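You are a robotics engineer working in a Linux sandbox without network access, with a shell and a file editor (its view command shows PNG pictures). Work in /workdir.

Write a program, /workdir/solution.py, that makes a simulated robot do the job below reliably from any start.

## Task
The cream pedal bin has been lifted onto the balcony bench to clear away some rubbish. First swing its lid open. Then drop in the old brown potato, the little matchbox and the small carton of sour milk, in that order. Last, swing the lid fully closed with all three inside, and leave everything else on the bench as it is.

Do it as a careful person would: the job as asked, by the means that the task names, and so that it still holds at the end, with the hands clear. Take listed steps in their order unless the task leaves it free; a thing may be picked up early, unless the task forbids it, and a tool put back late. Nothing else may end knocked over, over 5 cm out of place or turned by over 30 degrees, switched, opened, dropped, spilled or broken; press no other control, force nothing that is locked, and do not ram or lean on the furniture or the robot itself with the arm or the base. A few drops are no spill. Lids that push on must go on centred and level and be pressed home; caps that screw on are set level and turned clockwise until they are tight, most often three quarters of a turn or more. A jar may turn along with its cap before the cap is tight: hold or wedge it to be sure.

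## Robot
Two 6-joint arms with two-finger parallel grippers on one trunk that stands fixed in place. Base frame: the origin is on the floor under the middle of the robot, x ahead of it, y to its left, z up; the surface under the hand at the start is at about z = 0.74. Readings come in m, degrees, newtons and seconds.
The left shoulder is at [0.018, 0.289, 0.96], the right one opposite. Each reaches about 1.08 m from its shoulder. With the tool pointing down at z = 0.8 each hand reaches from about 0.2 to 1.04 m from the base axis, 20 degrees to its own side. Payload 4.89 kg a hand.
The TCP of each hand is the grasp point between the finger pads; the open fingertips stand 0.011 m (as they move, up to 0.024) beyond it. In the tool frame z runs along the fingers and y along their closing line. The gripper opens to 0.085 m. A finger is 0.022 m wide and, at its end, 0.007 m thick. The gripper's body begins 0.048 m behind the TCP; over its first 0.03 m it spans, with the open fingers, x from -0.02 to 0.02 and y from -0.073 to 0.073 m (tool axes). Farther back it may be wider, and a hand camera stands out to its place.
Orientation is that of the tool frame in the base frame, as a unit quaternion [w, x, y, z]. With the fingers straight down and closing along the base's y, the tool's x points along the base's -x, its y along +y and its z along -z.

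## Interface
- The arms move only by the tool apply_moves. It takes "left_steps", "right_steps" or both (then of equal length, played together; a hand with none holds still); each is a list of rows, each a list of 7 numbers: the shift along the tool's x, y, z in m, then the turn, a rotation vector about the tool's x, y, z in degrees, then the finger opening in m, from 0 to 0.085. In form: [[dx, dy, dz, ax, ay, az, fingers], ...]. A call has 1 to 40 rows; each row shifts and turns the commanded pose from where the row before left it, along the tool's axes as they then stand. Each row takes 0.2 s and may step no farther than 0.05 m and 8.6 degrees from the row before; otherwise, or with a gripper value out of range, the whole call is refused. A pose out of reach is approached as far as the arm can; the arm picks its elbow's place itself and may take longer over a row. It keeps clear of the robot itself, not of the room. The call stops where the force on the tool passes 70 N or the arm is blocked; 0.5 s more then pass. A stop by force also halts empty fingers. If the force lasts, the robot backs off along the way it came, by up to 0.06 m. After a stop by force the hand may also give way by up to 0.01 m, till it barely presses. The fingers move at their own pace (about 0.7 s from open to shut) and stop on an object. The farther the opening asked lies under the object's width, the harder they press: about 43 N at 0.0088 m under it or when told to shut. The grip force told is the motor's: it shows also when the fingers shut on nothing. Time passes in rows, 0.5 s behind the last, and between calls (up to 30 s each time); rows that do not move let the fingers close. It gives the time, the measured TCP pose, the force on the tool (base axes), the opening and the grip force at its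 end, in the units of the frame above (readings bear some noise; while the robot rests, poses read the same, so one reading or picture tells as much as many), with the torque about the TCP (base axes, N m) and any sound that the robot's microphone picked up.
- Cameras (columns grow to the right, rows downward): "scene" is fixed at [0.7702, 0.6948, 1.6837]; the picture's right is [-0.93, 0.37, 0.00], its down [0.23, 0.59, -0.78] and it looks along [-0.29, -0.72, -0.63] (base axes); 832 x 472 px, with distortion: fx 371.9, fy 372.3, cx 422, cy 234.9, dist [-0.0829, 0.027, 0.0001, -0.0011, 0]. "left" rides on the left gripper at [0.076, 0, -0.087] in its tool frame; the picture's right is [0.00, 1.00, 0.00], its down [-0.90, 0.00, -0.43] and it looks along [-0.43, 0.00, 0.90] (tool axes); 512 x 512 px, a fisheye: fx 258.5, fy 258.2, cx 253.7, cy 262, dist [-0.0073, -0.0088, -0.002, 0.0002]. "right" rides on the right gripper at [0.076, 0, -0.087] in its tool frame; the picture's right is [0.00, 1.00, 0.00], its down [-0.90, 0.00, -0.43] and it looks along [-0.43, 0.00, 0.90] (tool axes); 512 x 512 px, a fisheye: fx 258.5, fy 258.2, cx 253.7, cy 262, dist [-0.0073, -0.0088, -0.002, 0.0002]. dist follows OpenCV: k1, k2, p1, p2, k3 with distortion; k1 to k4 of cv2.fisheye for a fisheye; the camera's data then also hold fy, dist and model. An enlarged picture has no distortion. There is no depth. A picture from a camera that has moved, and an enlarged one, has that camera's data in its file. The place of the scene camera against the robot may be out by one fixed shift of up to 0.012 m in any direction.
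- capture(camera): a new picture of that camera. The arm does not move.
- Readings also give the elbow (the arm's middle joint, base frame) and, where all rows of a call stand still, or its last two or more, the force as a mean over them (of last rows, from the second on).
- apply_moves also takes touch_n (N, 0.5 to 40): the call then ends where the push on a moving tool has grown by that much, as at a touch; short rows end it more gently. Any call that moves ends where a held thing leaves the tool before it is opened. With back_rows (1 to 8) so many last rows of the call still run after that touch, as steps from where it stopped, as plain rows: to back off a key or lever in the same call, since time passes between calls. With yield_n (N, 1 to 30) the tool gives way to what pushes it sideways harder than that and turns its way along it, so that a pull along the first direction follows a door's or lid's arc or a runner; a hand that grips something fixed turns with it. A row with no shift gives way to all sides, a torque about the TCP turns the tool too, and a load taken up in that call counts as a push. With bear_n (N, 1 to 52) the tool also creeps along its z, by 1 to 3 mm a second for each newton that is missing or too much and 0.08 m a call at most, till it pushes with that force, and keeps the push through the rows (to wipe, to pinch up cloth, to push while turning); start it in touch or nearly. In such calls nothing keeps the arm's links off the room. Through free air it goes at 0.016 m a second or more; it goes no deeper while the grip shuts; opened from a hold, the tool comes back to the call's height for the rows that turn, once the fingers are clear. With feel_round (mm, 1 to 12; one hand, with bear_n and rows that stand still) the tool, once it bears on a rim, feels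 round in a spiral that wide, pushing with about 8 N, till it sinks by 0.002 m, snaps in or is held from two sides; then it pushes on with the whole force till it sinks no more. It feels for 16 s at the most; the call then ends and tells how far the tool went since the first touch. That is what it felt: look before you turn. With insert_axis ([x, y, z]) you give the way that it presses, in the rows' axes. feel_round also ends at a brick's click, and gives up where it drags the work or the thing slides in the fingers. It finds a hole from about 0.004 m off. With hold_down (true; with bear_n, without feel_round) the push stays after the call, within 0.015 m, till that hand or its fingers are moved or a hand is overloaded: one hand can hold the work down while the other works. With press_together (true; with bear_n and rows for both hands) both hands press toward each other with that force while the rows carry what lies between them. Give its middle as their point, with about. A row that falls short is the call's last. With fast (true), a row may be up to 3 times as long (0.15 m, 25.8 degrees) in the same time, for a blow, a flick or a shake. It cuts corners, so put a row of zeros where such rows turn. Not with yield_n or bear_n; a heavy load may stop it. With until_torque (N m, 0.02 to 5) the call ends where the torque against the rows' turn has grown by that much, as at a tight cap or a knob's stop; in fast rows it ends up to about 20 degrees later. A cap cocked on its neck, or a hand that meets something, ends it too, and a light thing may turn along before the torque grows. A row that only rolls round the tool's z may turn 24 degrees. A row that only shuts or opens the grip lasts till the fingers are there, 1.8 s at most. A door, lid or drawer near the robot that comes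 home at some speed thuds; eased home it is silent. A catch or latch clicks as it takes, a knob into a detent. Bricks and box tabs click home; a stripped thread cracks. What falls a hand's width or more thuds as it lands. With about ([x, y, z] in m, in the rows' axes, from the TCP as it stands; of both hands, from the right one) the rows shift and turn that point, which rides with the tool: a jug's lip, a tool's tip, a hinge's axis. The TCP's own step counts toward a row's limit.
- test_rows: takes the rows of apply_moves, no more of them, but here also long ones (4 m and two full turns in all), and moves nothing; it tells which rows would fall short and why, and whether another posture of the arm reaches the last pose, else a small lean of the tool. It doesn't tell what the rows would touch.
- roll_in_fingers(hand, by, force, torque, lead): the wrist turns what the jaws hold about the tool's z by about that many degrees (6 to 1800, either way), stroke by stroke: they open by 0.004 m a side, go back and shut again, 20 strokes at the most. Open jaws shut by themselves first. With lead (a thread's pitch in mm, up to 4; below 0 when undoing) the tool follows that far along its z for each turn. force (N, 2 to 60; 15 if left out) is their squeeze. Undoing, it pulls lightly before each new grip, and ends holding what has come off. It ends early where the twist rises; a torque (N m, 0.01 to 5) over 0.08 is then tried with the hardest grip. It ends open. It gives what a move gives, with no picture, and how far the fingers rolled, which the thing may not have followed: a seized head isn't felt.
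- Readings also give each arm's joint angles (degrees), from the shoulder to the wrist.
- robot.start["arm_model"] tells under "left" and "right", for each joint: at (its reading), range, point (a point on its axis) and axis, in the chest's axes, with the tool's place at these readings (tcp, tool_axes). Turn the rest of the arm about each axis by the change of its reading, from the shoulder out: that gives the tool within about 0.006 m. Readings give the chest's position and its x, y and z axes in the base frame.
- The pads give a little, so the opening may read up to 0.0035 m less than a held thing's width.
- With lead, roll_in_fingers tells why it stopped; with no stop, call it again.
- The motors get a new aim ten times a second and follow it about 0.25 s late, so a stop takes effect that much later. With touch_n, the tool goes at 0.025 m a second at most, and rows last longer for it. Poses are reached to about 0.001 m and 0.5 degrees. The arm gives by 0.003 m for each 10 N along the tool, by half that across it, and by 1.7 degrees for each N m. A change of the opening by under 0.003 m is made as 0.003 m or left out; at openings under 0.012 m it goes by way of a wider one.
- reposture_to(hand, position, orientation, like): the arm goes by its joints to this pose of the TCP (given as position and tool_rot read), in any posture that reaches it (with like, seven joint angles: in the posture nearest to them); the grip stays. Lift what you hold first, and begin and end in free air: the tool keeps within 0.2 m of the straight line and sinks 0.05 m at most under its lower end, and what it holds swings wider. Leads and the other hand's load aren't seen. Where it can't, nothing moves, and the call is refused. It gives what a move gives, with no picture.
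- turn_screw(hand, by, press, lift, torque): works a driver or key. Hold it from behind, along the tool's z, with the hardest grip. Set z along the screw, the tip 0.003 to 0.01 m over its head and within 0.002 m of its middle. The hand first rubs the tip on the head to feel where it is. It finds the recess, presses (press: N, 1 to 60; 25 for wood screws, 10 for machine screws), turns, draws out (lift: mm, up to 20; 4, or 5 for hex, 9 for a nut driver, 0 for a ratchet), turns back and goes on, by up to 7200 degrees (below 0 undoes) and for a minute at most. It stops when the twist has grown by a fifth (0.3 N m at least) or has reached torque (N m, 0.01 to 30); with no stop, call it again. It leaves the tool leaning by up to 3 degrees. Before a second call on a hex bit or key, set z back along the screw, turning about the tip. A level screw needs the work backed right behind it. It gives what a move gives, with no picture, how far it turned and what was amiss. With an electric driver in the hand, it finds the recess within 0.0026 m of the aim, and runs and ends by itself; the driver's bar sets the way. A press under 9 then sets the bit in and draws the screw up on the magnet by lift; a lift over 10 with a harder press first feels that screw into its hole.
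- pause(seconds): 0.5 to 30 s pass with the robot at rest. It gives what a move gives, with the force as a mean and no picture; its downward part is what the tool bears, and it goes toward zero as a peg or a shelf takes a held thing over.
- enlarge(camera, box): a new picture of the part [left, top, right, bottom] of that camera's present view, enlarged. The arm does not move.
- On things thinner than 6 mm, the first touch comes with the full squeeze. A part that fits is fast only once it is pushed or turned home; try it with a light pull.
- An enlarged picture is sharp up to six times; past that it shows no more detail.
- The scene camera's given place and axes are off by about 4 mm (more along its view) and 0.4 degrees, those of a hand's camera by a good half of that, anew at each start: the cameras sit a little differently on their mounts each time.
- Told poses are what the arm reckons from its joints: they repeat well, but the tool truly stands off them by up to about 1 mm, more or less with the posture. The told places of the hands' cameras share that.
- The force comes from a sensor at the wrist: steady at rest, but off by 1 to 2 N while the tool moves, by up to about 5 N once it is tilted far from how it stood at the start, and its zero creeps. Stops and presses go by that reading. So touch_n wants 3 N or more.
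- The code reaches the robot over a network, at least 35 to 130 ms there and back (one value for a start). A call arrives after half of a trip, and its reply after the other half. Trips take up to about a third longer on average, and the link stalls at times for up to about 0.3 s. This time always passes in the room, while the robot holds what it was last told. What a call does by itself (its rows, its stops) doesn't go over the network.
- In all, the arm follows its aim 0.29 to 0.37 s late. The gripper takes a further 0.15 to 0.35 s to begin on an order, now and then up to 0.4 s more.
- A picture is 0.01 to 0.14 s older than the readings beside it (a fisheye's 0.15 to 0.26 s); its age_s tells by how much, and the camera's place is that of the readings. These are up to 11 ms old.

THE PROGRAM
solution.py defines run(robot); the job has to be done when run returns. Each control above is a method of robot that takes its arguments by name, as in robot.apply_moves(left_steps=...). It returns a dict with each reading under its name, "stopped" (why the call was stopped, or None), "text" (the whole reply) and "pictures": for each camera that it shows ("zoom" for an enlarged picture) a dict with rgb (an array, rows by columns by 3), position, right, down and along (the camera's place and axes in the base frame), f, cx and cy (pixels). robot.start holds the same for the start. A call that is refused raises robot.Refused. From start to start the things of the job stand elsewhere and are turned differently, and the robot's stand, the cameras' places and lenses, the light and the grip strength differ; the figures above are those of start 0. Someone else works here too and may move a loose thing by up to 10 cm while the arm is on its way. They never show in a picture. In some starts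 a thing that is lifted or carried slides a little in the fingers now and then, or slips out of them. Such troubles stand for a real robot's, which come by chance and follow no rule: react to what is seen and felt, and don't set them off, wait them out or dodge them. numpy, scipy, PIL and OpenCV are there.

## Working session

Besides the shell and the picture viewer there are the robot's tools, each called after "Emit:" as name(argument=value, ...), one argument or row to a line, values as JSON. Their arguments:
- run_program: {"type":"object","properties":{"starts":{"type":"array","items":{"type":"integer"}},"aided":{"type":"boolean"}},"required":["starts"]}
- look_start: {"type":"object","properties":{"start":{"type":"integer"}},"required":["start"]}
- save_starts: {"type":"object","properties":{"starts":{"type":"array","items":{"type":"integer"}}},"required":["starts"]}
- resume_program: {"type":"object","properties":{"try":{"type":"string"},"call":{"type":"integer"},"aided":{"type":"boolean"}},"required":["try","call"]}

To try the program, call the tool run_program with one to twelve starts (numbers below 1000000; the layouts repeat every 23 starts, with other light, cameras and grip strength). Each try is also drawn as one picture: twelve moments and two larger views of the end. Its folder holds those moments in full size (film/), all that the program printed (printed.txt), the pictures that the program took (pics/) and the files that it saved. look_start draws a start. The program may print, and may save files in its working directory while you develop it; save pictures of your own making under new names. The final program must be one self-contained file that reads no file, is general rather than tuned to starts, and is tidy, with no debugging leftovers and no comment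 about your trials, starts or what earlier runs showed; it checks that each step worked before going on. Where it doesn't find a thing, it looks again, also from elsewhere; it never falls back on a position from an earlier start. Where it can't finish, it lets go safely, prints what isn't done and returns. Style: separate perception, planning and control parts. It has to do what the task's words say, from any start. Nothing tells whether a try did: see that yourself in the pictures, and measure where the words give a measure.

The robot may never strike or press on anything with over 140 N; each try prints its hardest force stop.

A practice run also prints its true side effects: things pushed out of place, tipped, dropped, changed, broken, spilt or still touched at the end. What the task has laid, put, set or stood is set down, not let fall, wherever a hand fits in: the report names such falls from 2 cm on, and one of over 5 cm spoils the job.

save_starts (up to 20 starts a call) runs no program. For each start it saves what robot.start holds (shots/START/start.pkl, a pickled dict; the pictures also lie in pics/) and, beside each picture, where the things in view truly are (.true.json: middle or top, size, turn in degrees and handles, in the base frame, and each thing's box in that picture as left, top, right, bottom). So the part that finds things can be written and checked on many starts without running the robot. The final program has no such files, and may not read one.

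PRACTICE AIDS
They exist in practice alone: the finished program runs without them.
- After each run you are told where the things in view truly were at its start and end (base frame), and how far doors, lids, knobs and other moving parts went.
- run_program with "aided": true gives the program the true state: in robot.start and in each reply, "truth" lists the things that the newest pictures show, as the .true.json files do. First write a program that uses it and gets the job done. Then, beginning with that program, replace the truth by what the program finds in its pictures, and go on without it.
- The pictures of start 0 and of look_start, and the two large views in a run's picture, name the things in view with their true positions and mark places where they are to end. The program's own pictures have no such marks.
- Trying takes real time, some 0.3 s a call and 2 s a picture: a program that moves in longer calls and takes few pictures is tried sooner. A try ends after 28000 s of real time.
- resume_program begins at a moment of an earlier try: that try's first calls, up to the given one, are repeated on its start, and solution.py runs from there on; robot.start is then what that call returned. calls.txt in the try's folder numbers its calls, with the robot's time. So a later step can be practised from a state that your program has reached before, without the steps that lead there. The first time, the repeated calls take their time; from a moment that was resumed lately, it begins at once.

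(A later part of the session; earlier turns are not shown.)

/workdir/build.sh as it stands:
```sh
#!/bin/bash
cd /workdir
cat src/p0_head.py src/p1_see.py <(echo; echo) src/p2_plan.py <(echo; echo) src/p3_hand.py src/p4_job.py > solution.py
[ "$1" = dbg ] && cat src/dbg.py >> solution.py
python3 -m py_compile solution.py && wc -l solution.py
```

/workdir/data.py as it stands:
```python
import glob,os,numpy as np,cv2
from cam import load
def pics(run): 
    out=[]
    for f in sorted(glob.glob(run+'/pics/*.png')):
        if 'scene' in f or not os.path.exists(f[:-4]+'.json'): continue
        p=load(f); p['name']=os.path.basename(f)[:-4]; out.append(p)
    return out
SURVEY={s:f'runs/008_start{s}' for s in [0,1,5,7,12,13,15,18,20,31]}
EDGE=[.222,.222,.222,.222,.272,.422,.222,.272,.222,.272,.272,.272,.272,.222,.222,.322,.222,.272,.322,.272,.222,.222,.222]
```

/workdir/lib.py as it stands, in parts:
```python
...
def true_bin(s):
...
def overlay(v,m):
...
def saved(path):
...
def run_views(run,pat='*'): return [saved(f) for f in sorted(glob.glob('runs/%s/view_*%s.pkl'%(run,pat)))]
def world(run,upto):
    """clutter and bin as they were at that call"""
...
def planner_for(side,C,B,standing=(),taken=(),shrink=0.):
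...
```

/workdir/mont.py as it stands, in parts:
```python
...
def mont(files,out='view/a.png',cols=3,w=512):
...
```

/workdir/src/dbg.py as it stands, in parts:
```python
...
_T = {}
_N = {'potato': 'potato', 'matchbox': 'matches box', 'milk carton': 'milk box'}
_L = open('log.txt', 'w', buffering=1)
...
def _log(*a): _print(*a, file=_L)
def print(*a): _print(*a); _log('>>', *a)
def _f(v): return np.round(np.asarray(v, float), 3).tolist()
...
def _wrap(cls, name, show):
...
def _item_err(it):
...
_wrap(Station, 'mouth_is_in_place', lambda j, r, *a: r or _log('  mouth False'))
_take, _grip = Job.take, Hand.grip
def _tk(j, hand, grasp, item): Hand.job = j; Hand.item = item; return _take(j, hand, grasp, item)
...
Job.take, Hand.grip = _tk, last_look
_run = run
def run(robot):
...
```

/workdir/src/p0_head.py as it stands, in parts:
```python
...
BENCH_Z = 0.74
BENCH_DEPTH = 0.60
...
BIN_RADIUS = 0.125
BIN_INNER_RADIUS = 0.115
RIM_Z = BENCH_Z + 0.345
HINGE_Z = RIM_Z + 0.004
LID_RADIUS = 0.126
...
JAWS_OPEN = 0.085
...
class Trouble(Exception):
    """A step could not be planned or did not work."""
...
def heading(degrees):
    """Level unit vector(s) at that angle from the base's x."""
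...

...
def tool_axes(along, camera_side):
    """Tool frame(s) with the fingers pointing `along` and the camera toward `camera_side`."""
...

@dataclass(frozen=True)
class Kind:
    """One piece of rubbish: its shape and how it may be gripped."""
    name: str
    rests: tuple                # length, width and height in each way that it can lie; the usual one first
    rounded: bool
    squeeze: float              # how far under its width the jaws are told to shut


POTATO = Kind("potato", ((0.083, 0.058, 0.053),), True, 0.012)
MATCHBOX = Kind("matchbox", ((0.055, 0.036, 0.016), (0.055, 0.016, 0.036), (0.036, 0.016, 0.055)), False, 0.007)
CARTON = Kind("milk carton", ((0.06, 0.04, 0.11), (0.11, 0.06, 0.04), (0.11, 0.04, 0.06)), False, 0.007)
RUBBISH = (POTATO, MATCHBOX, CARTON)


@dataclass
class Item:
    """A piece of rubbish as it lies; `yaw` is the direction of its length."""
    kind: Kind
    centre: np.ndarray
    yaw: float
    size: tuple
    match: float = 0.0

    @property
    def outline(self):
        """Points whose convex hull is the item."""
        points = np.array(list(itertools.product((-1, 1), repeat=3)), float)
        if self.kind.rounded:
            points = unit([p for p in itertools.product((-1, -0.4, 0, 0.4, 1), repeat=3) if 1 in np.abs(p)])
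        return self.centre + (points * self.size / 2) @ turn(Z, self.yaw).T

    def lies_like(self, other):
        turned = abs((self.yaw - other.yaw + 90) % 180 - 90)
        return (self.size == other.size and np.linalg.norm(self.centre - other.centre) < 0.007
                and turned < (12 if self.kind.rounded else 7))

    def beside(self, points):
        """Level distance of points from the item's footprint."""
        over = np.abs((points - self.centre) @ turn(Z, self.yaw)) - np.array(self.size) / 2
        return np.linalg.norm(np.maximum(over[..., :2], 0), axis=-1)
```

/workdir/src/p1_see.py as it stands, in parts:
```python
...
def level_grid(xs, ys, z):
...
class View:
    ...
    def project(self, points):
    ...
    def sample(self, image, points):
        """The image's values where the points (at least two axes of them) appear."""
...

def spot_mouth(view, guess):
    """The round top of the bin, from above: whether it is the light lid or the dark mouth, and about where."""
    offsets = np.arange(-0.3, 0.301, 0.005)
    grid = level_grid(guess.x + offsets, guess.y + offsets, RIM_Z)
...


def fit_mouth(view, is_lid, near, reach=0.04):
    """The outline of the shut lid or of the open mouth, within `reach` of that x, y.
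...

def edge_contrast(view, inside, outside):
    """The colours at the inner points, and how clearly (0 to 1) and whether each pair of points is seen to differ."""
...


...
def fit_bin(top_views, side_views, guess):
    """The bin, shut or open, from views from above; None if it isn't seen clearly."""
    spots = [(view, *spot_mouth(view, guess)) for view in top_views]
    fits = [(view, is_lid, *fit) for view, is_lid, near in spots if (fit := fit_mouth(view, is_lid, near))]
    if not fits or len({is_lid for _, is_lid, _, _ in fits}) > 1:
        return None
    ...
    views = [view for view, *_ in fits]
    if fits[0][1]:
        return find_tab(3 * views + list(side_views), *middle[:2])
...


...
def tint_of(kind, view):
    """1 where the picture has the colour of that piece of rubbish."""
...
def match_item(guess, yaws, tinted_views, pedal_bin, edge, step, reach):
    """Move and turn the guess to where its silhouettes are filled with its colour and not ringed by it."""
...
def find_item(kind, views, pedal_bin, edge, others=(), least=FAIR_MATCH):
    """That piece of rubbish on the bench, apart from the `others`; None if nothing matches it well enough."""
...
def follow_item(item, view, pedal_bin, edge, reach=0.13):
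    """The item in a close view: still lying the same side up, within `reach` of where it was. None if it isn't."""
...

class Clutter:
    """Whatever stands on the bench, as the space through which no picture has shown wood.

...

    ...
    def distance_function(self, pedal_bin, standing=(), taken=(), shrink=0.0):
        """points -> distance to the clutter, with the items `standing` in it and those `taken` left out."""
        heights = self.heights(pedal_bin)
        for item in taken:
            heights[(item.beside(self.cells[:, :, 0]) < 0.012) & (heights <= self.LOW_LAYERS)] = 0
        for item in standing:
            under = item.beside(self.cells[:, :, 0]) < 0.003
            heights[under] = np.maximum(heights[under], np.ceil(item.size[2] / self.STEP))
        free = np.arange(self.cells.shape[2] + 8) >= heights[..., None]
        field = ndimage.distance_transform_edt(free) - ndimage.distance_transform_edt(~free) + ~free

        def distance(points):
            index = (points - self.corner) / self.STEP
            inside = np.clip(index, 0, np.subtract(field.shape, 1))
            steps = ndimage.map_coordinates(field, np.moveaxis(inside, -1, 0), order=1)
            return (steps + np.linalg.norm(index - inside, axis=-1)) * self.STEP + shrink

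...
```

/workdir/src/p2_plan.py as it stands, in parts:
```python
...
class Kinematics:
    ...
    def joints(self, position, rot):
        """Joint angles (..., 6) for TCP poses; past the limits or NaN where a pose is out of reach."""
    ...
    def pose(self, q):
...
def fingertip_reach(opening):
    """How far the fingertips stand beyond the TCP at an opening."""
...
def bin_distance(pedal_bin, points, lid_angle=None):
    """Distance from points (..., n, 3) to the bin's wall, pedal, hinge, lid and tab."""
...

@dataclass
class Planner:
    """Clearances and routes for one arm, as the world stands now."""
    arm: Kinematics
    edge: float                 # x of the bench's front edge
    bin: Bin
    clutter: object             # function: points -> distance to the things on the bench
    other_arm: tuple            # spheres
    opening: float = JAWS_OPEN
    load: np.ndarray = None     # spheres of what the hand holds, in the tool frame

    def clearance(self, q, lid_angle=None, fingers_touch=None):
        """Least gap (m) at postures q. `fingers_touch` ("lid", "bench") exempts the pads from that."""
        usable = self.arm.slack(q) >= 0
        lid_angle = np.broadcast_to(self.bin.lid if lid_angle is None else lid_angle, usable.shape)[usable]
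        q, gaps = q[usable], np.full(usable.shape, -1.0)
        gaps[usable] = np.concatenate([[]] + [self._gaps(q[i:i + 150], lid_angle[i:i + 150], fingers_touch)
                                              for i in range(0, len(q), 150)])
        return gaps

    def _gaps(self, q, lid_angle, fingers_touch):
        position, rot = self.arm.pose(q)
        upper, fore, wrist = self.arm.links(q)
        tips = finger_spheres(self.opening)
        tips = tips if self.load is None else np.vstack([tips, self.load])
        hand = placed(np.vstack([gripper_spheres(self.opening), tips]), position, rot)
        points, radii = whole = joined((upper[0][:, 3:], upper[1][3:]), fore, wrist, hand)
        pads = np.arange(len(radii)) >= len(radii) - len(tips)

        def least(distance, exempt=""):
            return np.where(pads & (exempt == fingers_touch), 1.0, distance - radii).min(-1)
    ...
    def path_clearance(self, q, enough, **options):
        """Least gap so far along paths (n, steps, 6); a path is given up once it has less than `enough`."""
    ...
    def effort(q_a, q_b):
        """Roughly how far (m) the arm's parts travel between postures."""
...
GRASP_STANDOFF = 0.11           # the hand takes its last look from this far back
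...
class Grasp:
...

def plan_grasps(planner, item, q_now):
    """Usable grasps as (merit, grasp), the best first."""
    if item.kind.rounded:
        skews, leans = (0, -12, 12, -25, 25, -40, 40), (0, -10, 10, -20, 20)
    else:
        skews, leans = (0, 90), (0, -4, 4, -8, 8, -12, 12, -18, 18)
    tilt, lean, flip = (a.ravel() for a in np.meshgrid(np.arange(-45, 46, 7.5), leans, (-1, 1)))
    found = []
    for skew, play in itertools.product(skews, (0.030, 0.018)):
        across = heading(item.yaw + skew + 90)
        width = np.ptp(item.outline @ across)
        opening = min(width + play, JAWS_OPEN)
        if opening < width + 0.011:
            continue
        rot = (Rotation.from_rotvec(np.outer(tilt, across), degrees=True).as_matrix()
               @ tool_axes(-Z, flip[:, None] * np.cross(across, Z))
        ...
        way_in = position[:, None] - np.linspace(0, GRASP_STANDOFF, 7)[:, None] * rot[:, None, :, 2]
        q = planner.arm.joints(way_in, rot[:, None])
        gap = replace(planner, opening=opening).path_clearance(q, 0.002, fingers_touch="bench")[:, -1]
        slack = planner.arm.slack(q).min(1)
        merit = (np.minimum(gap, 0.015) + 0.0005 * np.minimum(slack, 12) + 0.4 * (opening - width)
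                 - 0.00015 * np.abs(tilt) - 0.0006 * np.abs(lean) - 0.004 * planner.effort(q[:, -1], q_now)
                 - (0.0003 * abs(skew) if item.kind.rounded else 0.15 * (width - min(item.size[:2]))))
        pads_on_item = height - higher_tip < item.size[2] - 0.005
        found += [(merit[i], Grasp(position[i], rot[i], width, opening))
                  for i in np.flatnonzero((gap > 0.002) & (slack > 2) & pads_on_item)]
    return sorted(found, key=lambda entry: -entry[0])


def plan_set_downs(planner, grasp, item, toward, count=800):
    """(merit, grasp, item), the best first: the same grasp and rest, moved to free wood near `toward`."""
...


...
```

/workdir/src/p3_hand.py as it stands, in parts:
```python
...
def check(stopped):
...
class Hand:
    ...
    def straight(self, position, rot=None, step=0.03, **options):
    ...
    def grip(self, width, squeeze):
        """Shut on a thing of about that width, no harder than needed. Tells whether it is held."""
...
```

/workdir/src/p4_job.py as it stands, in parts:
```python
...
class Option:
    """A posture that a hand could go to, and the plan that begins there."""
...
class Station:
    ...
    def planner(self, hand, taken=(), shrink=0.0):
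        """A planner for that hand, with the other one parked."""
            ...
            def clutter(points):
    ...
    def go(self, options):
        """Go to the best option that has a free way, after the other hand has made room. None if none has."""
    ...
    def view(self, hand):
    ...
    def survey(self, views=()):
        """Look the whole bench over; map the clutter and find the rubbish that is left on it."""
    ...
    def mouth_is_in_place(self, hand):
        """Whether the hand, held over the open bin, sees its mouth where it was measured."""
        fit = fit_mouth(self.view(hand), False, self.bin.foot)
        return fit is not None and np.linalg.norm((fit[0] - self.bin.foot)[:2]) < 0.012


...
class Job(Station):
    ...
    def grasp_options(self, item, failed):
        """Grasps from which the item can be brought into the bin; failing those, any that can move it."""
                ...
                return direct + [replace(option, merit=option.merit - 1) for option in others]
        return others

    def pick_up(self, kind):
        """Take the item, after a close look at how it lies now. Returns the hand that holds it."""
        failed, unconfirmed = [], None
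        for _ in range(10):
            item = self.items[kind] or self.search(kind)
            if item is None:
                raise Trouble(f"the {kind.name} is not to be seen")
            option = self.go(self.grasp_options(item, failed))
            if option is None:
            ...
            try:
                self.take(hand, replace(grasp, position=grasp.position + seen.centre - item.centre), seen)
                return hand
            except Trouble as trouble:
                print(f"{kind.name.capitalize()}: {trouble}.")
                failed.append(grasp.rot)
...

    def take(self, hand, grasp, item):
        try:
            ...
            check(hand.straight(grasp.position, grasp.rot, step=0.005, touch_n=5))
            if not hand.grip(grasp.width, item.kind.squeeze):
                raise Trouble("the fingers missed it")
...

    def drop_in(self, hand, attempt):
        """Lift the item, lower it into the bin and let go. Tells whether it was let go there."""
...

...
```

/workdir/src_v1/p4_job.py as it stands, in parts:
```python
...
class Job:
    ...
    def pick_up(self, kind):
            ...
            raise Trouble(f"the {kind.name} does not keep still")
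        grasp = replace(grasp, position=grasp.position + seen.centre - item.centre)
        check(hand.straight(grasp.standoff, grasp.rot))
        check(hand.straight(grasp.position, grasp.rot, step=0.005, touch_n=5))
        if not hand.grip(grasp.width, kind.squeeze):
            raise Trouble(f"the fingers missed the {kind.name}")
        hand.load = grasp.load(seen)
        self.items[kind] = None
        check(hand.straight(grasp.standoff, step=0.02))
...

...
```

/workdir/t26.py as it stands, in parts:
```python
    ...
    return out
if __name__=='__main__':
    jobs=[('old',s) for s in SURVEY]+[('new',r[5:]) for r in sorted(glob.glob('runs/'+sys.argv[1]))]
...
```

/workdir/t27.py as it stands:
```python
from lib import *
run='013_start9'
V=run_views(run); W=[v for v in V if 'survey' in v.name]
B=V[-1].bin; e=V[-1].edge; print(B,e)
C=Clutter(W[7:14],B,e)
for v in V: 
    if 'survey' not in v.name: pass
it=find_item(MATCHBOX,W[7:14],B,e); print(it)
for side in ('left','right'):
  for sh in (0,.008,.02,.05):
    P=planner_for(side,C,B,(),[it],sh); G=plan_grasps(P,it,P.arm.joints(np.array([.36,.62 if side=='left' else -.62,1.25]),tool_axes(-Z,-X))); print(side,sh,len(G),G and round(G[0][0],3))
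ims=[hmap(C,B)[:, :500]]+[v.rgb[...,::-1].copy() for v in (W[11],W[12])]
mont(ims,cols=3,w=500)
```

View /workdir/view/a.png

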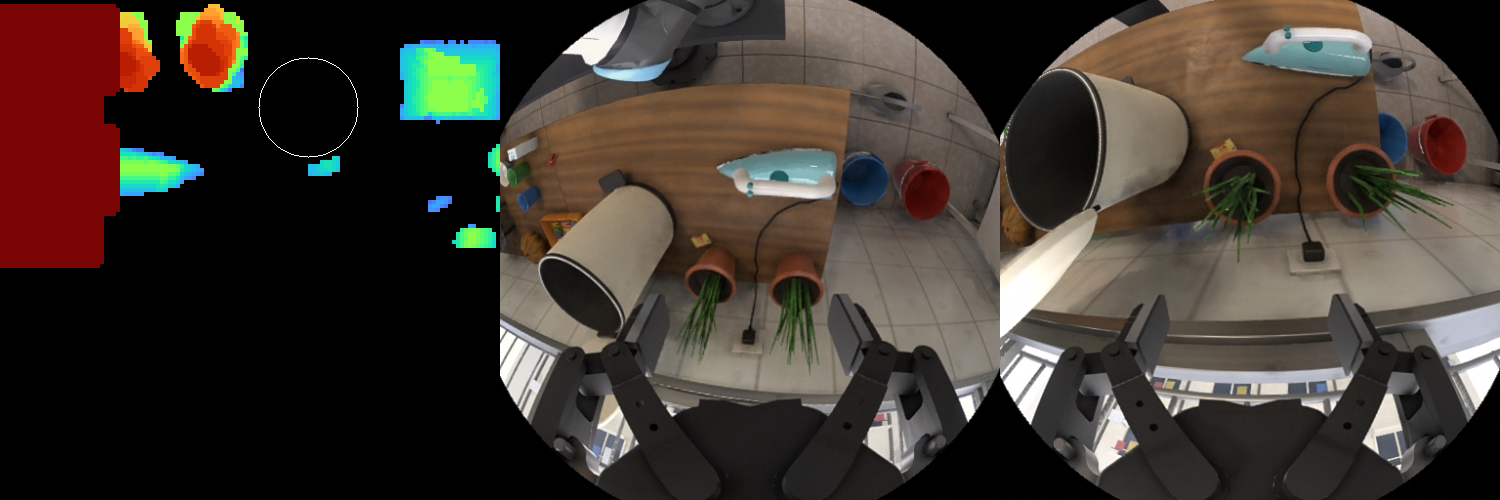

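```bash
cd /workdir && python3 - <<'EOF'
def sub(path, old, new):
    s=open(path).read(); assert s.count(old)==1, (path, old[:60], s.count(old)); open(path,'w').write(s.replace(old,new))
P1,P2,P3,P4=('src/%s.py'%n for n in ('p1_see','p2_plan','p3_hand','p4_job'))
sub(P1,'''        """points -> distance to the clutter, with the items `standing` in it and those `taken` left out."""
        heights = self.heights(pedal_bin)
        for item in taken:
            heights[(item.beside(self.cells[:, :, 0]) < 0.012) & (heights <= self.LOW_LAYERS)] = 0
        for item in standing:
            under = item.beside(self.cells[:, :, 0]) < 0.003
            heights[under] = np.maximum(heights[under], np.ceil(item.size[2] / self.STEP))
        free = np.arange(self.cells.shape[2] + 8) >= heights[..., None]
''','''        """points -> distance to the clutter, with the items `standing` in it and those `taken` left out.

        For tight places, `shrink` takes that much off every thing and frees the room seen under overhangs.
        """
        heights, plan = self.heights(pedal_bin), self.cells[:, :, 0]
        for item in taken:
            heights[(item.beside(plan) < 0.012) & (heights <= self.LOW_LAYERS)] = 0
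        free = np.arange(self.cells.shape[2] + 8) >= heights[..., None]
        if shrink:
            free[..., :self.LOW_LAYERS] |= self.empty[..., :self.LOW_LAYERS]
        for item in taken:
            free[item.beside(plan) < 0.012, :int(item.size[2] / self.STEP) + 2] = True
        for item in standing:
            free[item.beside(plan) < 0.003, :int(item.size[2] / self.STEP) + 1] = False
''')
sub(P2,'''def plan_grasps(planner, item, q_now):
    """Usable grasps as (merit, grasp), the best first."""
    if item.kind.rounded:
        skews, leans = (0, -12, 12, -25, 25, -40, 40), (0, -10, 10, -20, 20)
    else:
        skews, leans = (0, 90), (0, -4, 4, -8, 8, -12, 12, -18, 18)
    tilt, lean, flip = (a.ravel() for a in np.meshgrid(np.arange(-45, 46, 7.5), leans, (-1, 1)))
    found = []
    for skew, play in itertools.product(skews, (0.030, 0.018)):
        across = heading(item.yaw + skew + 90)
        width = np.ptp(item.outline @ across)
        opening = min(width + play, JAWS_OPEN)
        if opening < width + 0.011:
            continue
''','''def plan_grasps(planner, item, q_now, awkward=False):
    """Usable grasps as (merit, grasp), the best first.

    `awkward` also allows a hand that lies far over, and jaws that meet a box askew and turn it as they shut.
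    """
    if item.kind.rounded:
        skews, leans = (0, -12, 12, -25, 25, -40, 40), (0, -10, 10, -20, 20)
    else:
        skews, leans = (0, 90, -15, 15, -30, 30, 75, 105) if awkward else (0, 90), (0, -4, 4, -8, 8, -12, 12, -18, 18)
    steepest = 67.5 if awkward else 45
    tilt, lean, flip = (a.ravel() for a in np.meshgrid(np.arange(-steepest, steepest + 1, 7.5), leans, (-1, 1)))
    found = []
    for skew, play in itertools.product(skews, (0.030, 0.016)):
        across = heading(item.yaw + skew + 90)
        span = np.ptp(item.outline @ across)
        width = span if item.kind.rounded else item.size[skew < 45]
        opening = min(span + play, JAWS_OPEN)
        if opening < span + 0.011:
            continue
''')
sub(P2,'''        q = planner.arm.joints(way_in, rot[:, None])
        gap = replace(planner, opening=opening).path_clearance(q, 0.002, fingers_touch="bench")[:, -1]
        slack = planner.arm.slack(q).min(1)
        merit = (np.minimum(gap, 0.015) + 0.0005 * np.minimum(slack, 12) + 0.4 * (opening - width)
                 - 0.00015 * np.abs(tilt) - 0.0006 * np.abs(lean) - 0.004 * planner.effort(q[:, -1], q_now)
                 - (0.0003 * abs(skew) if item.kind.rounded else 0.15 * (width - min(item.size[:2]))))
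        pads_on_item = height - higher_tip < item.size[2] - 0.005
        found += [(merit[i], Grasp(position[i], rot[i], width, opening))
                  for i in np.flatnonzero((gap > 0.002) & (slack > 2) & pads_on_item)]
''','''        q = planner.arm.joints(way_in, rot[:, None])
        slack = planner.arm.slack(q).min(1)
        gap, worth_testing = np.zeros(len(q)), (slack > 2) & (height - higher_tip < item.size[2] - 0.005)
        gap[worth_testing] = replace(planner, opening=opening).path_clearance(
            q[worth_testing], 0.002, fingers_touch="bench")[:, -1]
        merit = (np.minimum(gap, 0.015) + 0.0005 * np.minimum(slack, 12) + 0.4 * (opening - span)
                 - 0.00015 * np.abs(tilt) - 0.0006 * np.abs(lean) - 0.004 * planner.effort(q[:, -1], q_now)
                 - 0.0003 * min(abs(skew), abs(skew - 90)) - 0.15 * (width - min(item.size[:2])))
        found += [(merit[i], Grasp(position[i], rot[i], width, opening)) for i in np.flatnonzero(gap > 0.002)]
''')
EOF
sed -i 's/G=plan_grasps(P,it,\(.*\)); print/G=plan_grasps(P,it,\1,True); print/' t27.py; sed -i 's/G and round(G\[0\]\[0\],3))/G and (round(G[0][0],3),G[0][1].rot[:,2].round(2),G[0][1].width,G[0][1].opening))/' t27.py; time python3 t27.py
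```

```text
Bin(x=np.float64(0.6373157728401553), y=np.float64(0.12939536307749028), facing=np.float64(197.0), lid=94.0) 0.266
Item(kind=Kind(name='matchbox', rests=((0.055, 0.036, 0.016), (0.055, 0.016, 0.036), (0.036, 0.016, 0.055)), rounded=False, squeeze=0.007), centre=array([0.705, 0.321, 0.748]), yaw=np.int64(114), size=(0.055, 0.036, 0.016), match=np.float64(0.6871871297152345))
left 0 0 []
left 0.008 0 []
left 0.02 48 (np.float64(0.0), array([ 0.49, -0.36, -0.79]), 0.036, 0.085)
left 0.05 356 (np.float64(0.025), array([ 0.,  0., -1.]), 0.036, np.float64(0.06600000000000014))
right 0 0 []
right 0.008 0 []
right 0.02 0 []
right 0.05 0 []
real	0m19.133s
user	0m15.055s
sys	0m1.171s
```

```bash
cd /workdir && cat > t28.py <<'EOF'
from lib import *
run='013_start9'
V=run_views(run); W=[v for v in V if 'survey' in v.name]
B=V[-1].bin; e=V[-1].edge
C=Clutter(W[7:14],B,e)
it=Item(MATCHBOX,np.array([.702,.326,.748]),114,MATCHBOX.rests[0])
D=C.distance_function(B,(),[it],1e-9); ims=[]
xs,ys=np.arange(.9,.55,-.002),np.arange(.52,.17,-.002)
for z in (.005,.035,.065,.095,.125,.2):
    g=level_grid(xs,ys,BENCH_Z+z); im=np.zeros(g.shape,np.uint8)
    im[D(g)<0.001]=(0,0,200); im[bin_distance(B,g)<0]=(200,200,200); im[it.beside(g)<=0,1]=255
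    ims.append(im)
for v in (W[11],W[12],W[13],[v for v in V if 'pick_up' in v.name][-1]):
    ims.append(v.sample(np.ascontiguousarray(v.rgb[...,::-1]),level_grid(xs,ys,BENCH_Z+.005)))
mont(ims,cols=5,w=300)
EOF
python3 t28.py
```

```text
(no output)
```

View /workdir/view/a.png

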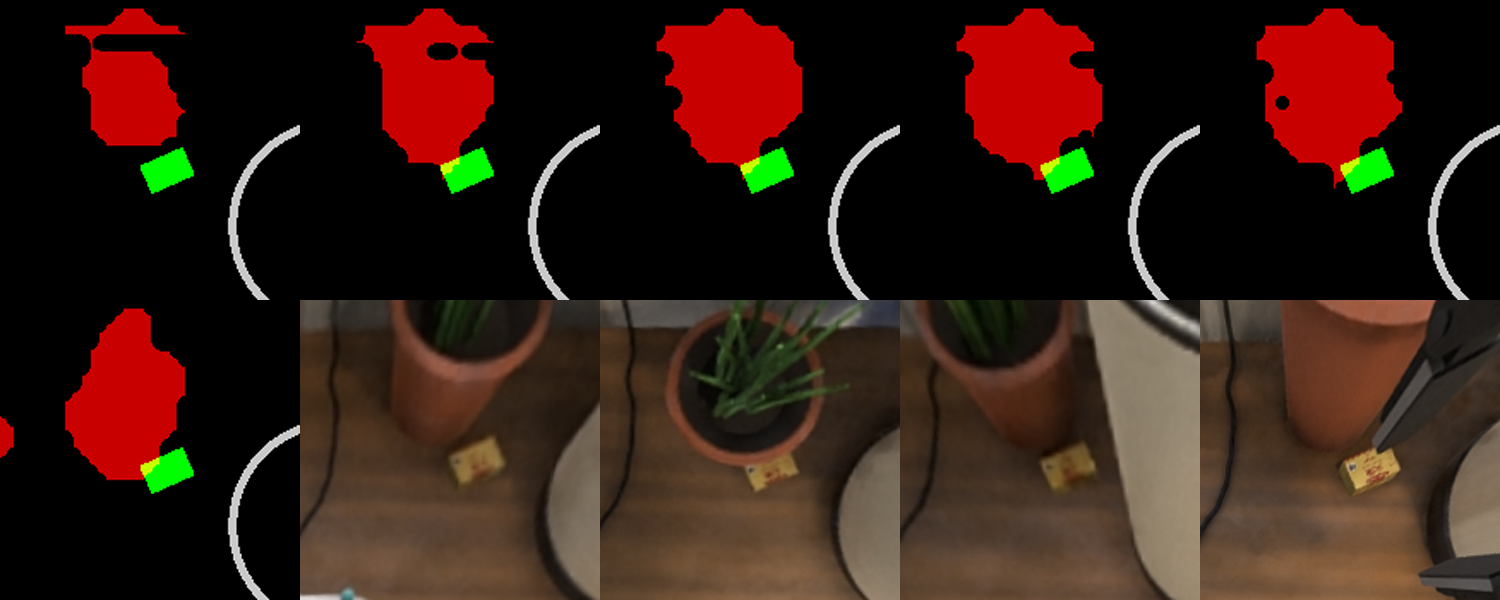

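```bash
cd /workdir && python3 - <<'EOF'
def sub(path, old, new):
    s=open(path).read(); assert s.count(old)==1, (path, old[:60], s.count(old)); open(path,'w').write(s.replace(old,new))
P1,P2,P3,P4=('src/%s.py'%n for n in ('p1_see','p2_plan','p3_hand','p4_job'))
sub(P2,'''def plan_set_downs(''','''@dataclass
class Drag(Grasp):
    """Shut fingers that bear on an item's top and draw it along the bench."""
    shift: np.ndarray


def plan_drags(planner, item, count=2500):
    """Usable drags as (merit, drag), the best first: those that bring the item into the open."""
    def room(points):
        to_edges = BENCH_DEPTH / 2 - np.abs(points[..., 0] - planner.edge - BENCH_DEPTH / 2)
        return np.minimum.reduce([planner.clutter(points), bin_distance(planner.bin, points), to_edges])

    rng = np.random.default_rng(4)
    shift = heading(rng.uniform(0, 360, count)) * rng.uniform(0.04, 0.10, (count, 1))
    rooms = room(item.centre + np.linspace(0, 1, 6)[:, None] * shift[:, None])
    opens_up = (rooms.min(1) > min(rooms[0, 0] - 0.002, item.size[0] / 2 + 0.01)) & (rooms[:, -1] > item.size[0] / 2)
    shift, rooms = shift[opens_up], rooms[opens_up]
    rot = tool_axes(rng.normal(0, 0.6, shift.shape) * (1, 1, 0) - Z, heading(rng.uniform(0, 360, len(shift))))
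    lowest_corner = (rot @ (-np.sign(rot[:, 2]) * (0.011, 0.007, fingertip_reach(0.0)))[..., None])[..., 0]
    position = item.centre + item.size[2] / 2 * Z - lowest_corner
    drawn, back = np.array([(0, 0), (0, 0.3), (0, 0.6), (0, 1), (0.5, 0), (1, 0), (1, 0.5), (1, 1)]).T[..., None]
    way = position[:, None] + drawn * shift[:, None] - back * GRASP_STANDOFF * rot[:, None, :, 2]
    q = planner.arm.joints(way, rot[:, None])
    gap = replace(planner, opening=0.0).path_clearance(q, 0.002, fingers_touch="bench")[:, -1]
    merit = np.minimum(gap, 0.015) + 0.15 * np.minimum(rooms[:, -1], 0.1) - 0.01 * rot[:, 2, 2]
    usable = (gap > 0.002) & (planner.arm.slack(q).min(1) > 2)
    return [(merit[i], Drag(position[i], rot[i], 0.0, 0.0, shift[i])) for i in np.argsort(-merit) if usable[i]]


def plan_set_downs(''')
EOF
cat > t29.py <<'EOF'
# how often is a displaced item out of reach?
from lib import *
import sys
from multiprocessing import Pool
N={'potato':(POTATO,'potato'),'match':(MATCHBOX,'matches box'),'milk':(CARTON,'milk box')}
RUNS={}
for r in sorted(glob.glob('runs/01[123]_*')):
    if len(glob.glob(r+'/view_*survey.pkl'))>=7: RUNS[int(r.split('start')[1])]=r[5:]
def one(s):
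    kind,name=N[sys.argv[1]]; reach=float(sys.argv[2]); rng=np.random.default_rng(s)
    C,V=world(RUNS[s],34); T=V[5].T; B=replace(true_bin(s),lid=94.)
    items={k:Item(k,np.array(T[n]['centre']),T[n]['yaw'],k.rests[0]) for k,n in N.values()}
    gone=[items[k] for k in RUBBISH[:RUBBISH.index(kind)+1]]; standing=[items[k] for k in RUBBISH[RUBBISH.index(kind)+1:]]
    D=C.distance_function(B,standing,gone,1e-9); out=[]
    while len(out)<int(sys.argv[3]):
        size=kind.rests[rng.integers(3)] if kind is CARTON else kind.rests[0]
        c=items[kind].centre+heading(rng.uniform(0,360))*rng.uniform(.03,reach); c[2]=BENCH_Z+size[2]/2
        it=Item(kind,c,rng.uniform(0,180),size)
        foot=it.outline*(1,1,0)+(BENCH_Z+.005)*Z
        if D(foot).min()<.002 or bin_distance(B,foot).min()<.004 or np.hypot(*(c-B.foot)[:2])<.13 or abs(c[0]-C.edge-.3)>.28: continue
        res=None
        for label,sh,fn in (('plain',0,lambda P:plan_grasps(P,it,np.zeros(6))),('shrink',.008,lambda P:plan_grasps(P,it,np.zeros(6))),('drag',.004,lambda P:plan_drags(P,it)),('awkward',.008,lambda P:plan_grasps(P,it,np.zeros(6),True)),('drag2',.012,lambda P:plan_drags(P,it))):
            if any(fn(planner_for(side,C,B,standing,gone+[it],sh)) for side in (('left','right') if c[1]>0 else ('right','left'))): res=label; break
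        out.append((res,s,c.round(3).tolist(),round(it.yaw),size))
    return out
if __name__=='__main__':
    R=sum(Pool(2).map(one,sorted(RUNS),1),[])
    import collections; print(len(RUNS),collections.Counter(r[0] for r in R)); print([r for r in R if r[0] in (None,'awkward','drag2')][:14])
EOF
export OMP_NUM_THREADS=1 OPENBLAS_NUM_THREADS=1; time python3 t29.py match .1 16
```

```text
23 Counter({'plain': 348, 'shrink': 16, 'drag': 4})
[]
real	2m41.724s
user	4m44.023s
sys	0m18.642s
```

```bash
cd /workdir && export OMP_NUM_THREADS=1 OPENBLAS_NUM_THREADS=1; cat > t27.py <<'EOF'
from lib import *
V=run_views('013_start9'); W=[v for v in V if 'survey' in v.name]
B=V[-1].bin; e=V[-1].edge
C=Clutter(W[7:14],B,e)
it=find_item(MATCHBOX,W[7:14],B,e)
for side in ('left','right'):
  for sh in (1e-6,.004,.008,.012):
    P=planner_for(side,C,B,(),[it],sh); t=time.time(); G=plan_drags(P,it); print(side,sh,len(G),G and (round(G[0][0],3),G[0][1].rot[:,2].round(2),G[0][1].shift.round(3)),round(time.time()-t,1))
EOF
python3 t27.py; time python3 t29.py potato .25 10; time python3 t29.py milk .25 10
```

```text
left 1e-06 0 [] 0.2
left 0.004 0 [] 0.1
left 0.008 1 (np.float64(0.025), array([ 0.53, -0.18, -0.83]), array([-0.086, -0.005,  0.   ])) 0.1
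left 0.012 3 (np.float64(0.025), array([ 0.58, -0.12, -0.81]), array([-0.08 ,  0.022,  0.   ])) 0.1
right 1e-06 0 [] 0.0
right 0.004 0 [] 0.0
right 0.008 0 [] 0.0
right 0.012 0 [] 0.0
23 Counter({'plain': 227, 'drag': 2, 'shrink': 1})
[]
23 Counter({'plain': 192, 'drag': 17, 'shrink': 17, None: 3, 'awkward': 1})
[(None, 7, [0.316, -0.461, 0.76], 39, (0.11, 0.06, 0.04)), (None, 8, [0.779, -0.051, 0.76], 130, (0.11, 0.06, 0.04)), ('awkward', 9, [0.345, -0.437, 0.77], 111, (0.11, 0.04, 0.06)), (None, 21, [0.405, -0.321, 0.76], 99, (0.11, 0.06, 0.04))]
real	3m18.961s
user	5m55.398s
sys	0m15.979s

real	2m29.144s
user	4m24.959s
sys	0m17.390s
```

```bash
cd /workdir && export OMP_NUM_THREADS=1 OPENBLAS_NUM_THREADS=1; python3 - <<'EOF'
def sub(path, old, new):
    s=open(path).read(); assert s.count(old)==1, (path, old[:60], s.count(old)); open(path,'w').write(s.replace(old,new))
P1,P2,P3,P4=('src/%s.py'%n for n in ('p1_see','p2_plan','p3_hand','p4_job'))
sub(P2,'''def plan_grasps(planner, item, q_now, awkward=False):
    """Usable grasps as (merit, grasp), the best first.

    `awkward` also allows a hand that lies far over, and jaws that meet a box askew and turn it as they shut.
    """
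''','''def plan_grasps(planner, item, q_now):
    """Usable grasps as (merit, grasp), the best first."""
''')
sub(P2,'''(0, 90, -15, 15, -30, 30, 75, 105) if awkward else (0, 90), (0, -4, 4, -8, 8, -12, 12, -18, 18)
    steepest = 67.5 if awkward else 45
    tilt, lean, flip = (a.ravel() for a in np.meshgrid(np.arange(-steepest, steepest + 1, 7.5), leans, (-1, 1)))
''','''(0, 90), (0, -4, 4, -8, 8, -12, 12, -18, 18)
    tilt, lean, flip = (a.ravel() for a in np.meshgrid(np.arange(-60, 61, 7.5), leans, (-1, 1)))
''')
sub(P2,'''        span = np.ptp(item.outline @ across)
        width = span if item.kind.rounded else item.size[skew < 45]
        opening = min(span + play, JAWS_OPEN)
        if opening < span + 0.011:
''','''        width = np.ptp(item.outline @ across)
        opening = min(width + play, JAWS_OPEN)
        if opening < width + 0.011:
''')
sub(P2,"0.4 * (opening - span)","0.4 * (opening - width)")
sub(P2,"itertools.product(skews, (0.030, 0.016))","itertools.product(skews, (0.030, 0.018))")
sub(P2,"- 0.0003 * min(abs(skew), abs(skew - 90)) - 0.15 * (width - min(item.size[:2])))","- (0.0003 * abs(skew) if item.kind.rounded else 0.15 * (width - min(item.size[:2]))))")
sub(P2,'''    rng = np.random.default_rng(4)
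    shift = heading(rng.uniform(0, 360, count)) * rng.uniform(0.04, 0.10, (count, 1))
    rooms = room(item.centre + np.linspace(0, 1, 6)[:, None] * shift[:, None])
    opens_up = (rooms.min(1) > min(rooms[0, 0] - 0.002, item.size[0] / 2 + 0.01)) & (rooms[:, -1] > item.size[0] / 2)
    shift, rooms = shift[opens_up], rooms[opens_up]
    rot = tool_axes(rng.normal(0, 0.6, shift.shape) * (1, 1, 0) - Z, heading(rng.uniform(0, 360, len(shift))))
''','''    shifts = np.array([length * heading(angle) for length in (0.05, 0.075, 0.1) for angle in range(0, 360, 10)])
    rooms = room(item.outline + np.linspace(0, 1, 6)[:, None, None] * shifts[:, None, None]).min(-1)
    gains = np.where(rooms.min(1) > min(rooms[0, 0], 0.01) - 0.004, np.minimum(rooms[:, -1], 0.07) - rooms[0, 0], 0)
    if gains.max() < 0.01:
        return []
    rng = np.random.default_rng(4)
    chosen = rng.choice(np.flatnonzero(gains > 0.6 * gains.max()), count)
    shift = shifts[chosen]
    rot = tool_axes(rng.normal(0, 0.6, shift.shape) * (1, 1, 0) - Z, heading(rng.uniform(0, 360, count)))
''')
sub(P2,"0.15 * np.minimum(rooms[:, -1], 0.1) - 0.01 * rot[:, 2, 2]","0.2 * gains[chosen] - 0.01 * rot[:, 2, 2]")
sub(P4,'''        return others

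''','''        return others

    def drag_options(self, item):
        for hand, shrink in itertools.product(self.hands, (0.004, 0.012)):
            planner = replace(self.planner(hand, [item], shrink), opening=0.0)
            for merit, drag in plan_drags(planner, item)[:2]:
                yield Option(merit - 2 * shrink, hand, planner, hand.arm.joints(drag.standoff, drag.rot), drag)

''')
sub(P4,"option = self.go(self.grasp_options(item, failed))","option = self.go(self.grasp_options(item, failed)) or self.go(self.drag_options(item))")
sub(P4,'''            try:
                self.take(hand, replace(grasp, position=grasp.position + seen.centre - item.centre), seen)
                return hand
''','''            grasp = replace(grasp, position=grasp.position + seen.centre - item.centre)
            try:
                if not isinstance(grasp, Drag):
                    self.take(hand, grasp, seen)
                    return hand
                self.drag(hand, grasp, seen)
''')
sub(P4,'''    def drop_in(self, hand, attempt):''','''    def drag(self, hand, drag, item):
        """Draw an item that no grasp reaches into the open."""
        try:
            check(hand.straight(drag.standoff, drag.rot))
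            check(hand.straight(drag.position + 0.005 * Z, drag.rot, step=0.005, touch_n=4))
            hand.straight(drag.position - 0.006 * Z, drag.rot, step=0.0005, touch_n=3)
            check(hand.straight(hand.pose[0] + drag.shift - 0.001 * Z, drag.rot, step=0.004, touch_n=10))
        finally:
            hand.straight(hand.pose[0] - GRASP_STANDOFF * drag.rot[:, 2], step=0.02)
        self.items[item.kind] = follow_item(replace(item, centre=item.centre + drag.shift), self.view(hand), self.bin, self.edge)

    def drop_in(self, hand, attempt):''')
EOF
python3 t27.py; grep -n "" runs/013_start9/log.txt | sed -n '14,26p' | cut -c1-150; sed -n '50,68p' runs/013_start9/calls.txt | tr '\n' ';'
```

```text
left 1e-06 0 [] 0.2
left 0.004 1 (np.float64(0.017), array([ 0.41, -0.13, -0.9 ]), array([-0.077,  0.064,  0.   ])) 0.2
left 0.008 3 (np.float64(0.021), array([ 0.41, -0.13, -0.9 ]), array([-0.077,  0.064,  0.   ])) 0.3
left 0.012 6 (np.float64(0.024), array([ 0.47, -0.  , -0.88]), array([-0.087,  0.05 ,  0.   ])) 0.3
right 1e-06 0 [] 0.1
right 0.004 0 [] 0.1
right 0.008 0 [] 0.1
right 0.012 0 [] 0.1
14:  #47 release 0.0583 21.5 [-0.1, -0.2, -1.4]
15:   #48  ['heard: thud'] [0.3607, 0.6197, 1.2512] [0.6124, 0.1257, 0.9215]
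16:bin 2 [0.637, 0.129, 197.0, 94.0] ('err', [0.3, 0.4, 0.0, 0.0])
17:  added True 1004
18:  #57 Grasp left merit 0.041 tilt 8 w 0.055 o 0.085
19:  close matchbox ([0.614, 0.357, 0.748], 114, 'm0.86', ([0.0, 1.0, 0.0], -1)) 
20:   #60 MOVED matches box [0.614, 0.356, 0.748] 115.0 -> [0.702, 0.326, 0.748] 114.0 0 tcp [0.612, 0.356, 0.764] [0.36, -0.62, 1.25]
21:  last ([0.622, 0.358, 0.748], 114, 'm-0.00', ([-80.0, 32.0, 0.0], 0))
22:  #64 grip False ask 0.0340 0.034 0.0
23:>> Matchbox: the fingers missed it.
24:  #67 Grasp left merit 0.041 tilt 11 w 0.036 o 0.066
25:  close matchbox ([0.698, 0.323, 0.748], 107, 'm0.70', ([-4.0, -3.0, 0.0], -7)) 
26:  #68 NO WAY
50 167.2 s pause;51 175.7 s apply_moves;52 183.9 s apply_moves;53 184.0 s capture;54 186.2 s apply_moves;55 192.6 s apply_moves;56 192.7 s capture;57 201.8 s apply_moves;58 201.8 s capture;59 203.5 s apply_moves;60 209.1 s apply_moves;61 209.1 s capture;62 211.0 s apply_moves;63 212.2 s apply_moves;64 213.6 s apply_moves;65 215.2 s apply_moves;66 217.5 s apply_moves;67 222.3 s apply_moves;68 222.4 s capture;
```

```bash
cd /workdir && sed -i 's/def plan_drags(planner, item, count=2500)/def plan_drags(planner, item, count=10000)/' src/p2_plan.py && grep -h " last " runs/013*/log.txt | grep -E "m0.[45]|m0.6[0-5]"; cat > t30.py <<'EOF'
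from lib import *
ims=[]
for f in sorted(glob.glob('runs/01[3-9]*/view_*mouth_is_in_place.pkl')):
    v=saved(f); r=fit_mouth(v,False,v.bin.foot)
    if r is None or np.linalg.norm((r[0]-v.bin.foot)[:2])>.006:
        print(f,r,v.bin); im=overlay(v,0*v.usable)
        for q in v.project(v.bin.foot+.118*heading(np.arange(0,360,10.))+(RIM_Z-BENCH_Z)*Z): cv2.circle(im,(int(q[0]),int(q[1])),1,(0,0,255),-1)
        ims.append(im)
mont(ims,cols=3,w=450)
EOF
python3 t30.py
```

```text
  last ([0.432, -0.256, 0.76], 39, 'm0.65', ([1.0, 0.0, 0.0], -89))
  last ([0.434, -0.253, 0.76], 36, 'm0.62', ([-3.0, -4.0, 0.0], -90))
  last ([0.334, -0.245, 0.766], 66, 'm0.48', ([0.0, -21.0, 0.0], -2))
runs/013_start16/view_041_mouth_is_in_place.pkl None Bin(x=np.float64(0.5234316357731348), y=np.float64(0.13715907471036415), facing=np.float64(269.0), lid=94.0)
runs/013_start18/view_060_mouth_is_in_place.pkl None Bin(x=np.float64(0.751229892561912), y=np.float64(0.12611245596685655), facing=np.float64(192.5), lid=np.float64(92.0))
```

View /workdir/view/a.png

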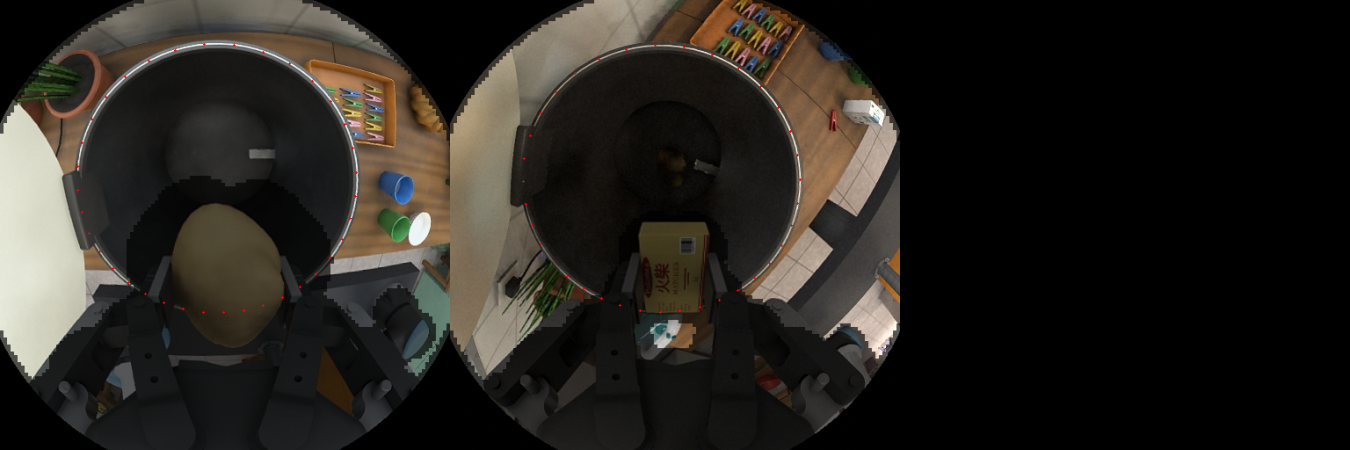

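```bash
cd /workdir && python3 - <<'EOF'
def sub(path, old, new):
    s=open(path).read(); assert s.count(old)==1, (path, old[:60], s.count(old)); open(path,'w').write(s.replace(old,new))
P1,P2,P3,P4=('src/%s.py'%n for n in ('p1_see','p2_plan','p3_hand','p4_job'))
s=open(P1).read()
a=s.index("def spot_mouth"); b=s.index("def edge_contrast")
s=s[:a]+'''@dataclass(frozen=True)
class Top:
    """The circle that the bin shows from above."""
    radius: float
    z: float
    outward_step: int           # +1 where the picture gets lighter outward across it, -1 where darker


SHUT_TOP, OPEN_TOP = Top(LID_RADIUS, HINGE_Z + 0.005, -1), Top(BIN_INNER_RADIUS + 0.003, RIM_Z, 1)
ROUND_TOP = heading(np.arange(0, 360, 3.0))


def spot_top(view, guess):
    """Whether the view shows the light lid or the dark mouth, and about where."""
    offsets = np.arange(-0.3, 0.301, 0.005)
    grid = level_grid(guess.x + offsets, guess.y + offsets, RIM_Z)
    radius = np.hypot(*np.mgrid[-32:33, -32:33]) * 0.005
    disc, ring = np.float32(radius < BIN_INNER_RADIUS), np.float32(np.abs(radius - BIN_RADIUS - 0.015) < 0.01)
    light = view.sample(view.colour[..., 2] * view.usable, grid)
    contrast = cv2.matchTemplate(light, disc / disc.sum() - ring / ring.sum(), cv2.TM_CCORR)
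    i, j = np.unravel_index(np.argmax(np.abs(contrast)), contrast.shape)
    return SHUT_TOP if contrast[i, j] > 0 else OPEN_TOP, grid[32 + i, 32 + j]


def place_top(view, top, near):
    """x, y within 0.04 m of `near` at which the circle lies on the most edges."""
    shifts = np.arange(-0.04, 0.041, 0.002)
    middles = level_grid(near[0] + shifts, near[1] + shifts, top.z).reshape(-1, 3)
    inner, outer = (view.sample(np.sqrt(view.grey), middles[:, None] + ROUND_TOP * (top.radius + step))
                    for step in (-0.003, 0.002))
    return middles[np.argmax(np.tanh(top.outward_step * (outer - inner)).clip(0).sum(1)), :2]


def fit_top(view, top, near):
    """The circle's middle, and its apparent radius as a share of the true one; None if it doesn't show clearly."""
    circle = np.r_[place_top(view, top, near), top.radius]
    for reach in (0.006, 0.003):
        points = np.r_[circle[:2], top.z] + ROUND_TOP[:, None] * (circle[2] + np.arange(-reach, reach, 0.0005))[:, None]
        profiles = top.outward_step * view.sample(np.sqrt(view.grey), points)
        slope = ndimage.gaussian_filter1d(profiles, 1.5, axis=1, order=1, mode="nearest")
        clear = (view.sample(view.usable, points).min(1) > 0.5) & (slope.max(1) > 0.06)
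        if clear.mean() < 0.4:
            return None
        outline = points[np.arange(len(points)), slope.argmax(1)][clear, :2]
        fit = optimize.least_squares(lambda c: np.linalg.norm(outline - c[:2], axis=1) - c[2], circle,
                                     loss="cauchy", f_scale=0.0006)
        circle = fit.x
    if np.sum(np.abs(fit.fun) < 0.001) < 0.4 * len(ROUND_TOP) or abs(circle[2] - top.radius) > 0.006:
        return None
    return np.r_[circle[:2], top.z], circle[2] / top.radius


'''+s[b:]
open(P1,'w').write(s)
sub(P1,'''    spots = [(view, *spot_mouth(view, guess)) for view in top_views]
    fits = [(view, is_lid, *fit) for view, is_lid, near in spots if (fit := fit_mouth(view, is_lid, near))]
    if not fits or len({is_lid for _, is_lid, _, _ in fits}) > 1:''','''    spots = [(view, *spot_top(view, guess)) for view in top_views]
    fits = [(view, top, *fit) for view, top, near in spots if (fit := fit_top(view, top, near))]
    if len({top for _, top, _, _ in fits}) != 1:''')
sub(P1,"    if fits[0][1]:","    if fits[0][1] is SHUT_TOP:")
sub(P1,'''class Clutter:''','''def still_lies_there(item, view, pedal_bin, edge):
    """Whether a view from the open jaws round the item has it in its place."""
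    return match_item(item, [item.yaw], [(view, tint_of(item.kind, view))], pedal_bin, edge, 0.002, 0.012).match > 0.35


class Clutter:''')
sub(P4,'''        fit = fit_mouth(self.view(hand), False, self.bin.foot)
        return fit is not None and np.linalg.norm((fit[0] - self.bin.foot)[:2]) < 0.012
''','''        return np.linalg.norm(place_top(self.view(hand), OPEN_TOP, self.bin.foot) - self.bin.foot[:2]) < 0.012
''')
sub(P4,'''    def take(self, hand, grasp, item):''','''    def take(self, hand, grasp, item, look_again):''')
sub(P4,'''            if not hand.grip(grasp.width''','''            if look_again and not still_lies_there(item, self.view(hand), self.bin, self.edge):
                raise Trouble("it is no longer between the fingers")
            if not hand.grip(grasp.width''')
sub(P4,"self.take(hand, grasp, seen)","self.take(hand, grasp, seen, look_again=len(failed) < 3)")
D='src/dbg.py'
s=open(D).read(); a=s.index("_take, _grip"); b=s.index("_run = run")
s=s[:a]+'''_still = still_lies_there
def still_lies_there(it, v, b, e):
    r = match_item(it, [it.yaw], [(v, tint_of(it.kind, v))], b, e, 0.002, 0.012); _log('  last', _item_err(r)); return r.match > .35
_wrap(Job, 'drag', lambda j, r, *a: _log('  #%d dragged' % j.link.n, _f(a[1].shift)))
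'''+s[b:]
open(D,'w').write(s)
s=open('t30.py').read().replace("r=fit_mouth(v,False,v.bin.foot)","r=place_top(v,OPEN_TOP,v.bin.foot)").replace("r is None or np.linalg.norm((r[0]-v.bin.foot)[:2])>.006","np.linalg.norm(r-v.bin.foot[:2])>.005").replace("mont(ims","ims and mont(ims"); open('t30.py','w').write(s)
EOF
python3 t30.py; ./build.sh dbg
```

```text
runs/013_start16/view_041_mouth_is_in_place.pkl [0.51943164 0.14115907] Bin(x=np.float64(0.5234316357731348), y=np.float64(0.13715907471036415), facing=np.float64(269.0), lid=94.0)
runs/013_start16/view_069_mouth_is_in_place.pkl [0.5250293 0.142617 ] Bin(x=np.float64(0.5230292955687026), y=np.float64(0.13661700291198903), facing=np.float64(268.5), lid=np.float64(94.0))
runs/013_start18/view_060_mouth_is_in_place.pkl [0.75322989 0.13211246] Bin(x=np.float64(0.751229892561912), y=np.float64(0.12611245596685655), facing=np.float64(192.5), lid=np.float64(92.0))
runs/013_start18/view_067_mouth_is_in_place.pkl [0.75732088 0.1281039 ] Bin(x=np.float64(0.7513208776987311), y=np.float64(0.12610389748831108), facing=np.float64(192.5), lid=np.float64(91.0))
1742 solution.py
```

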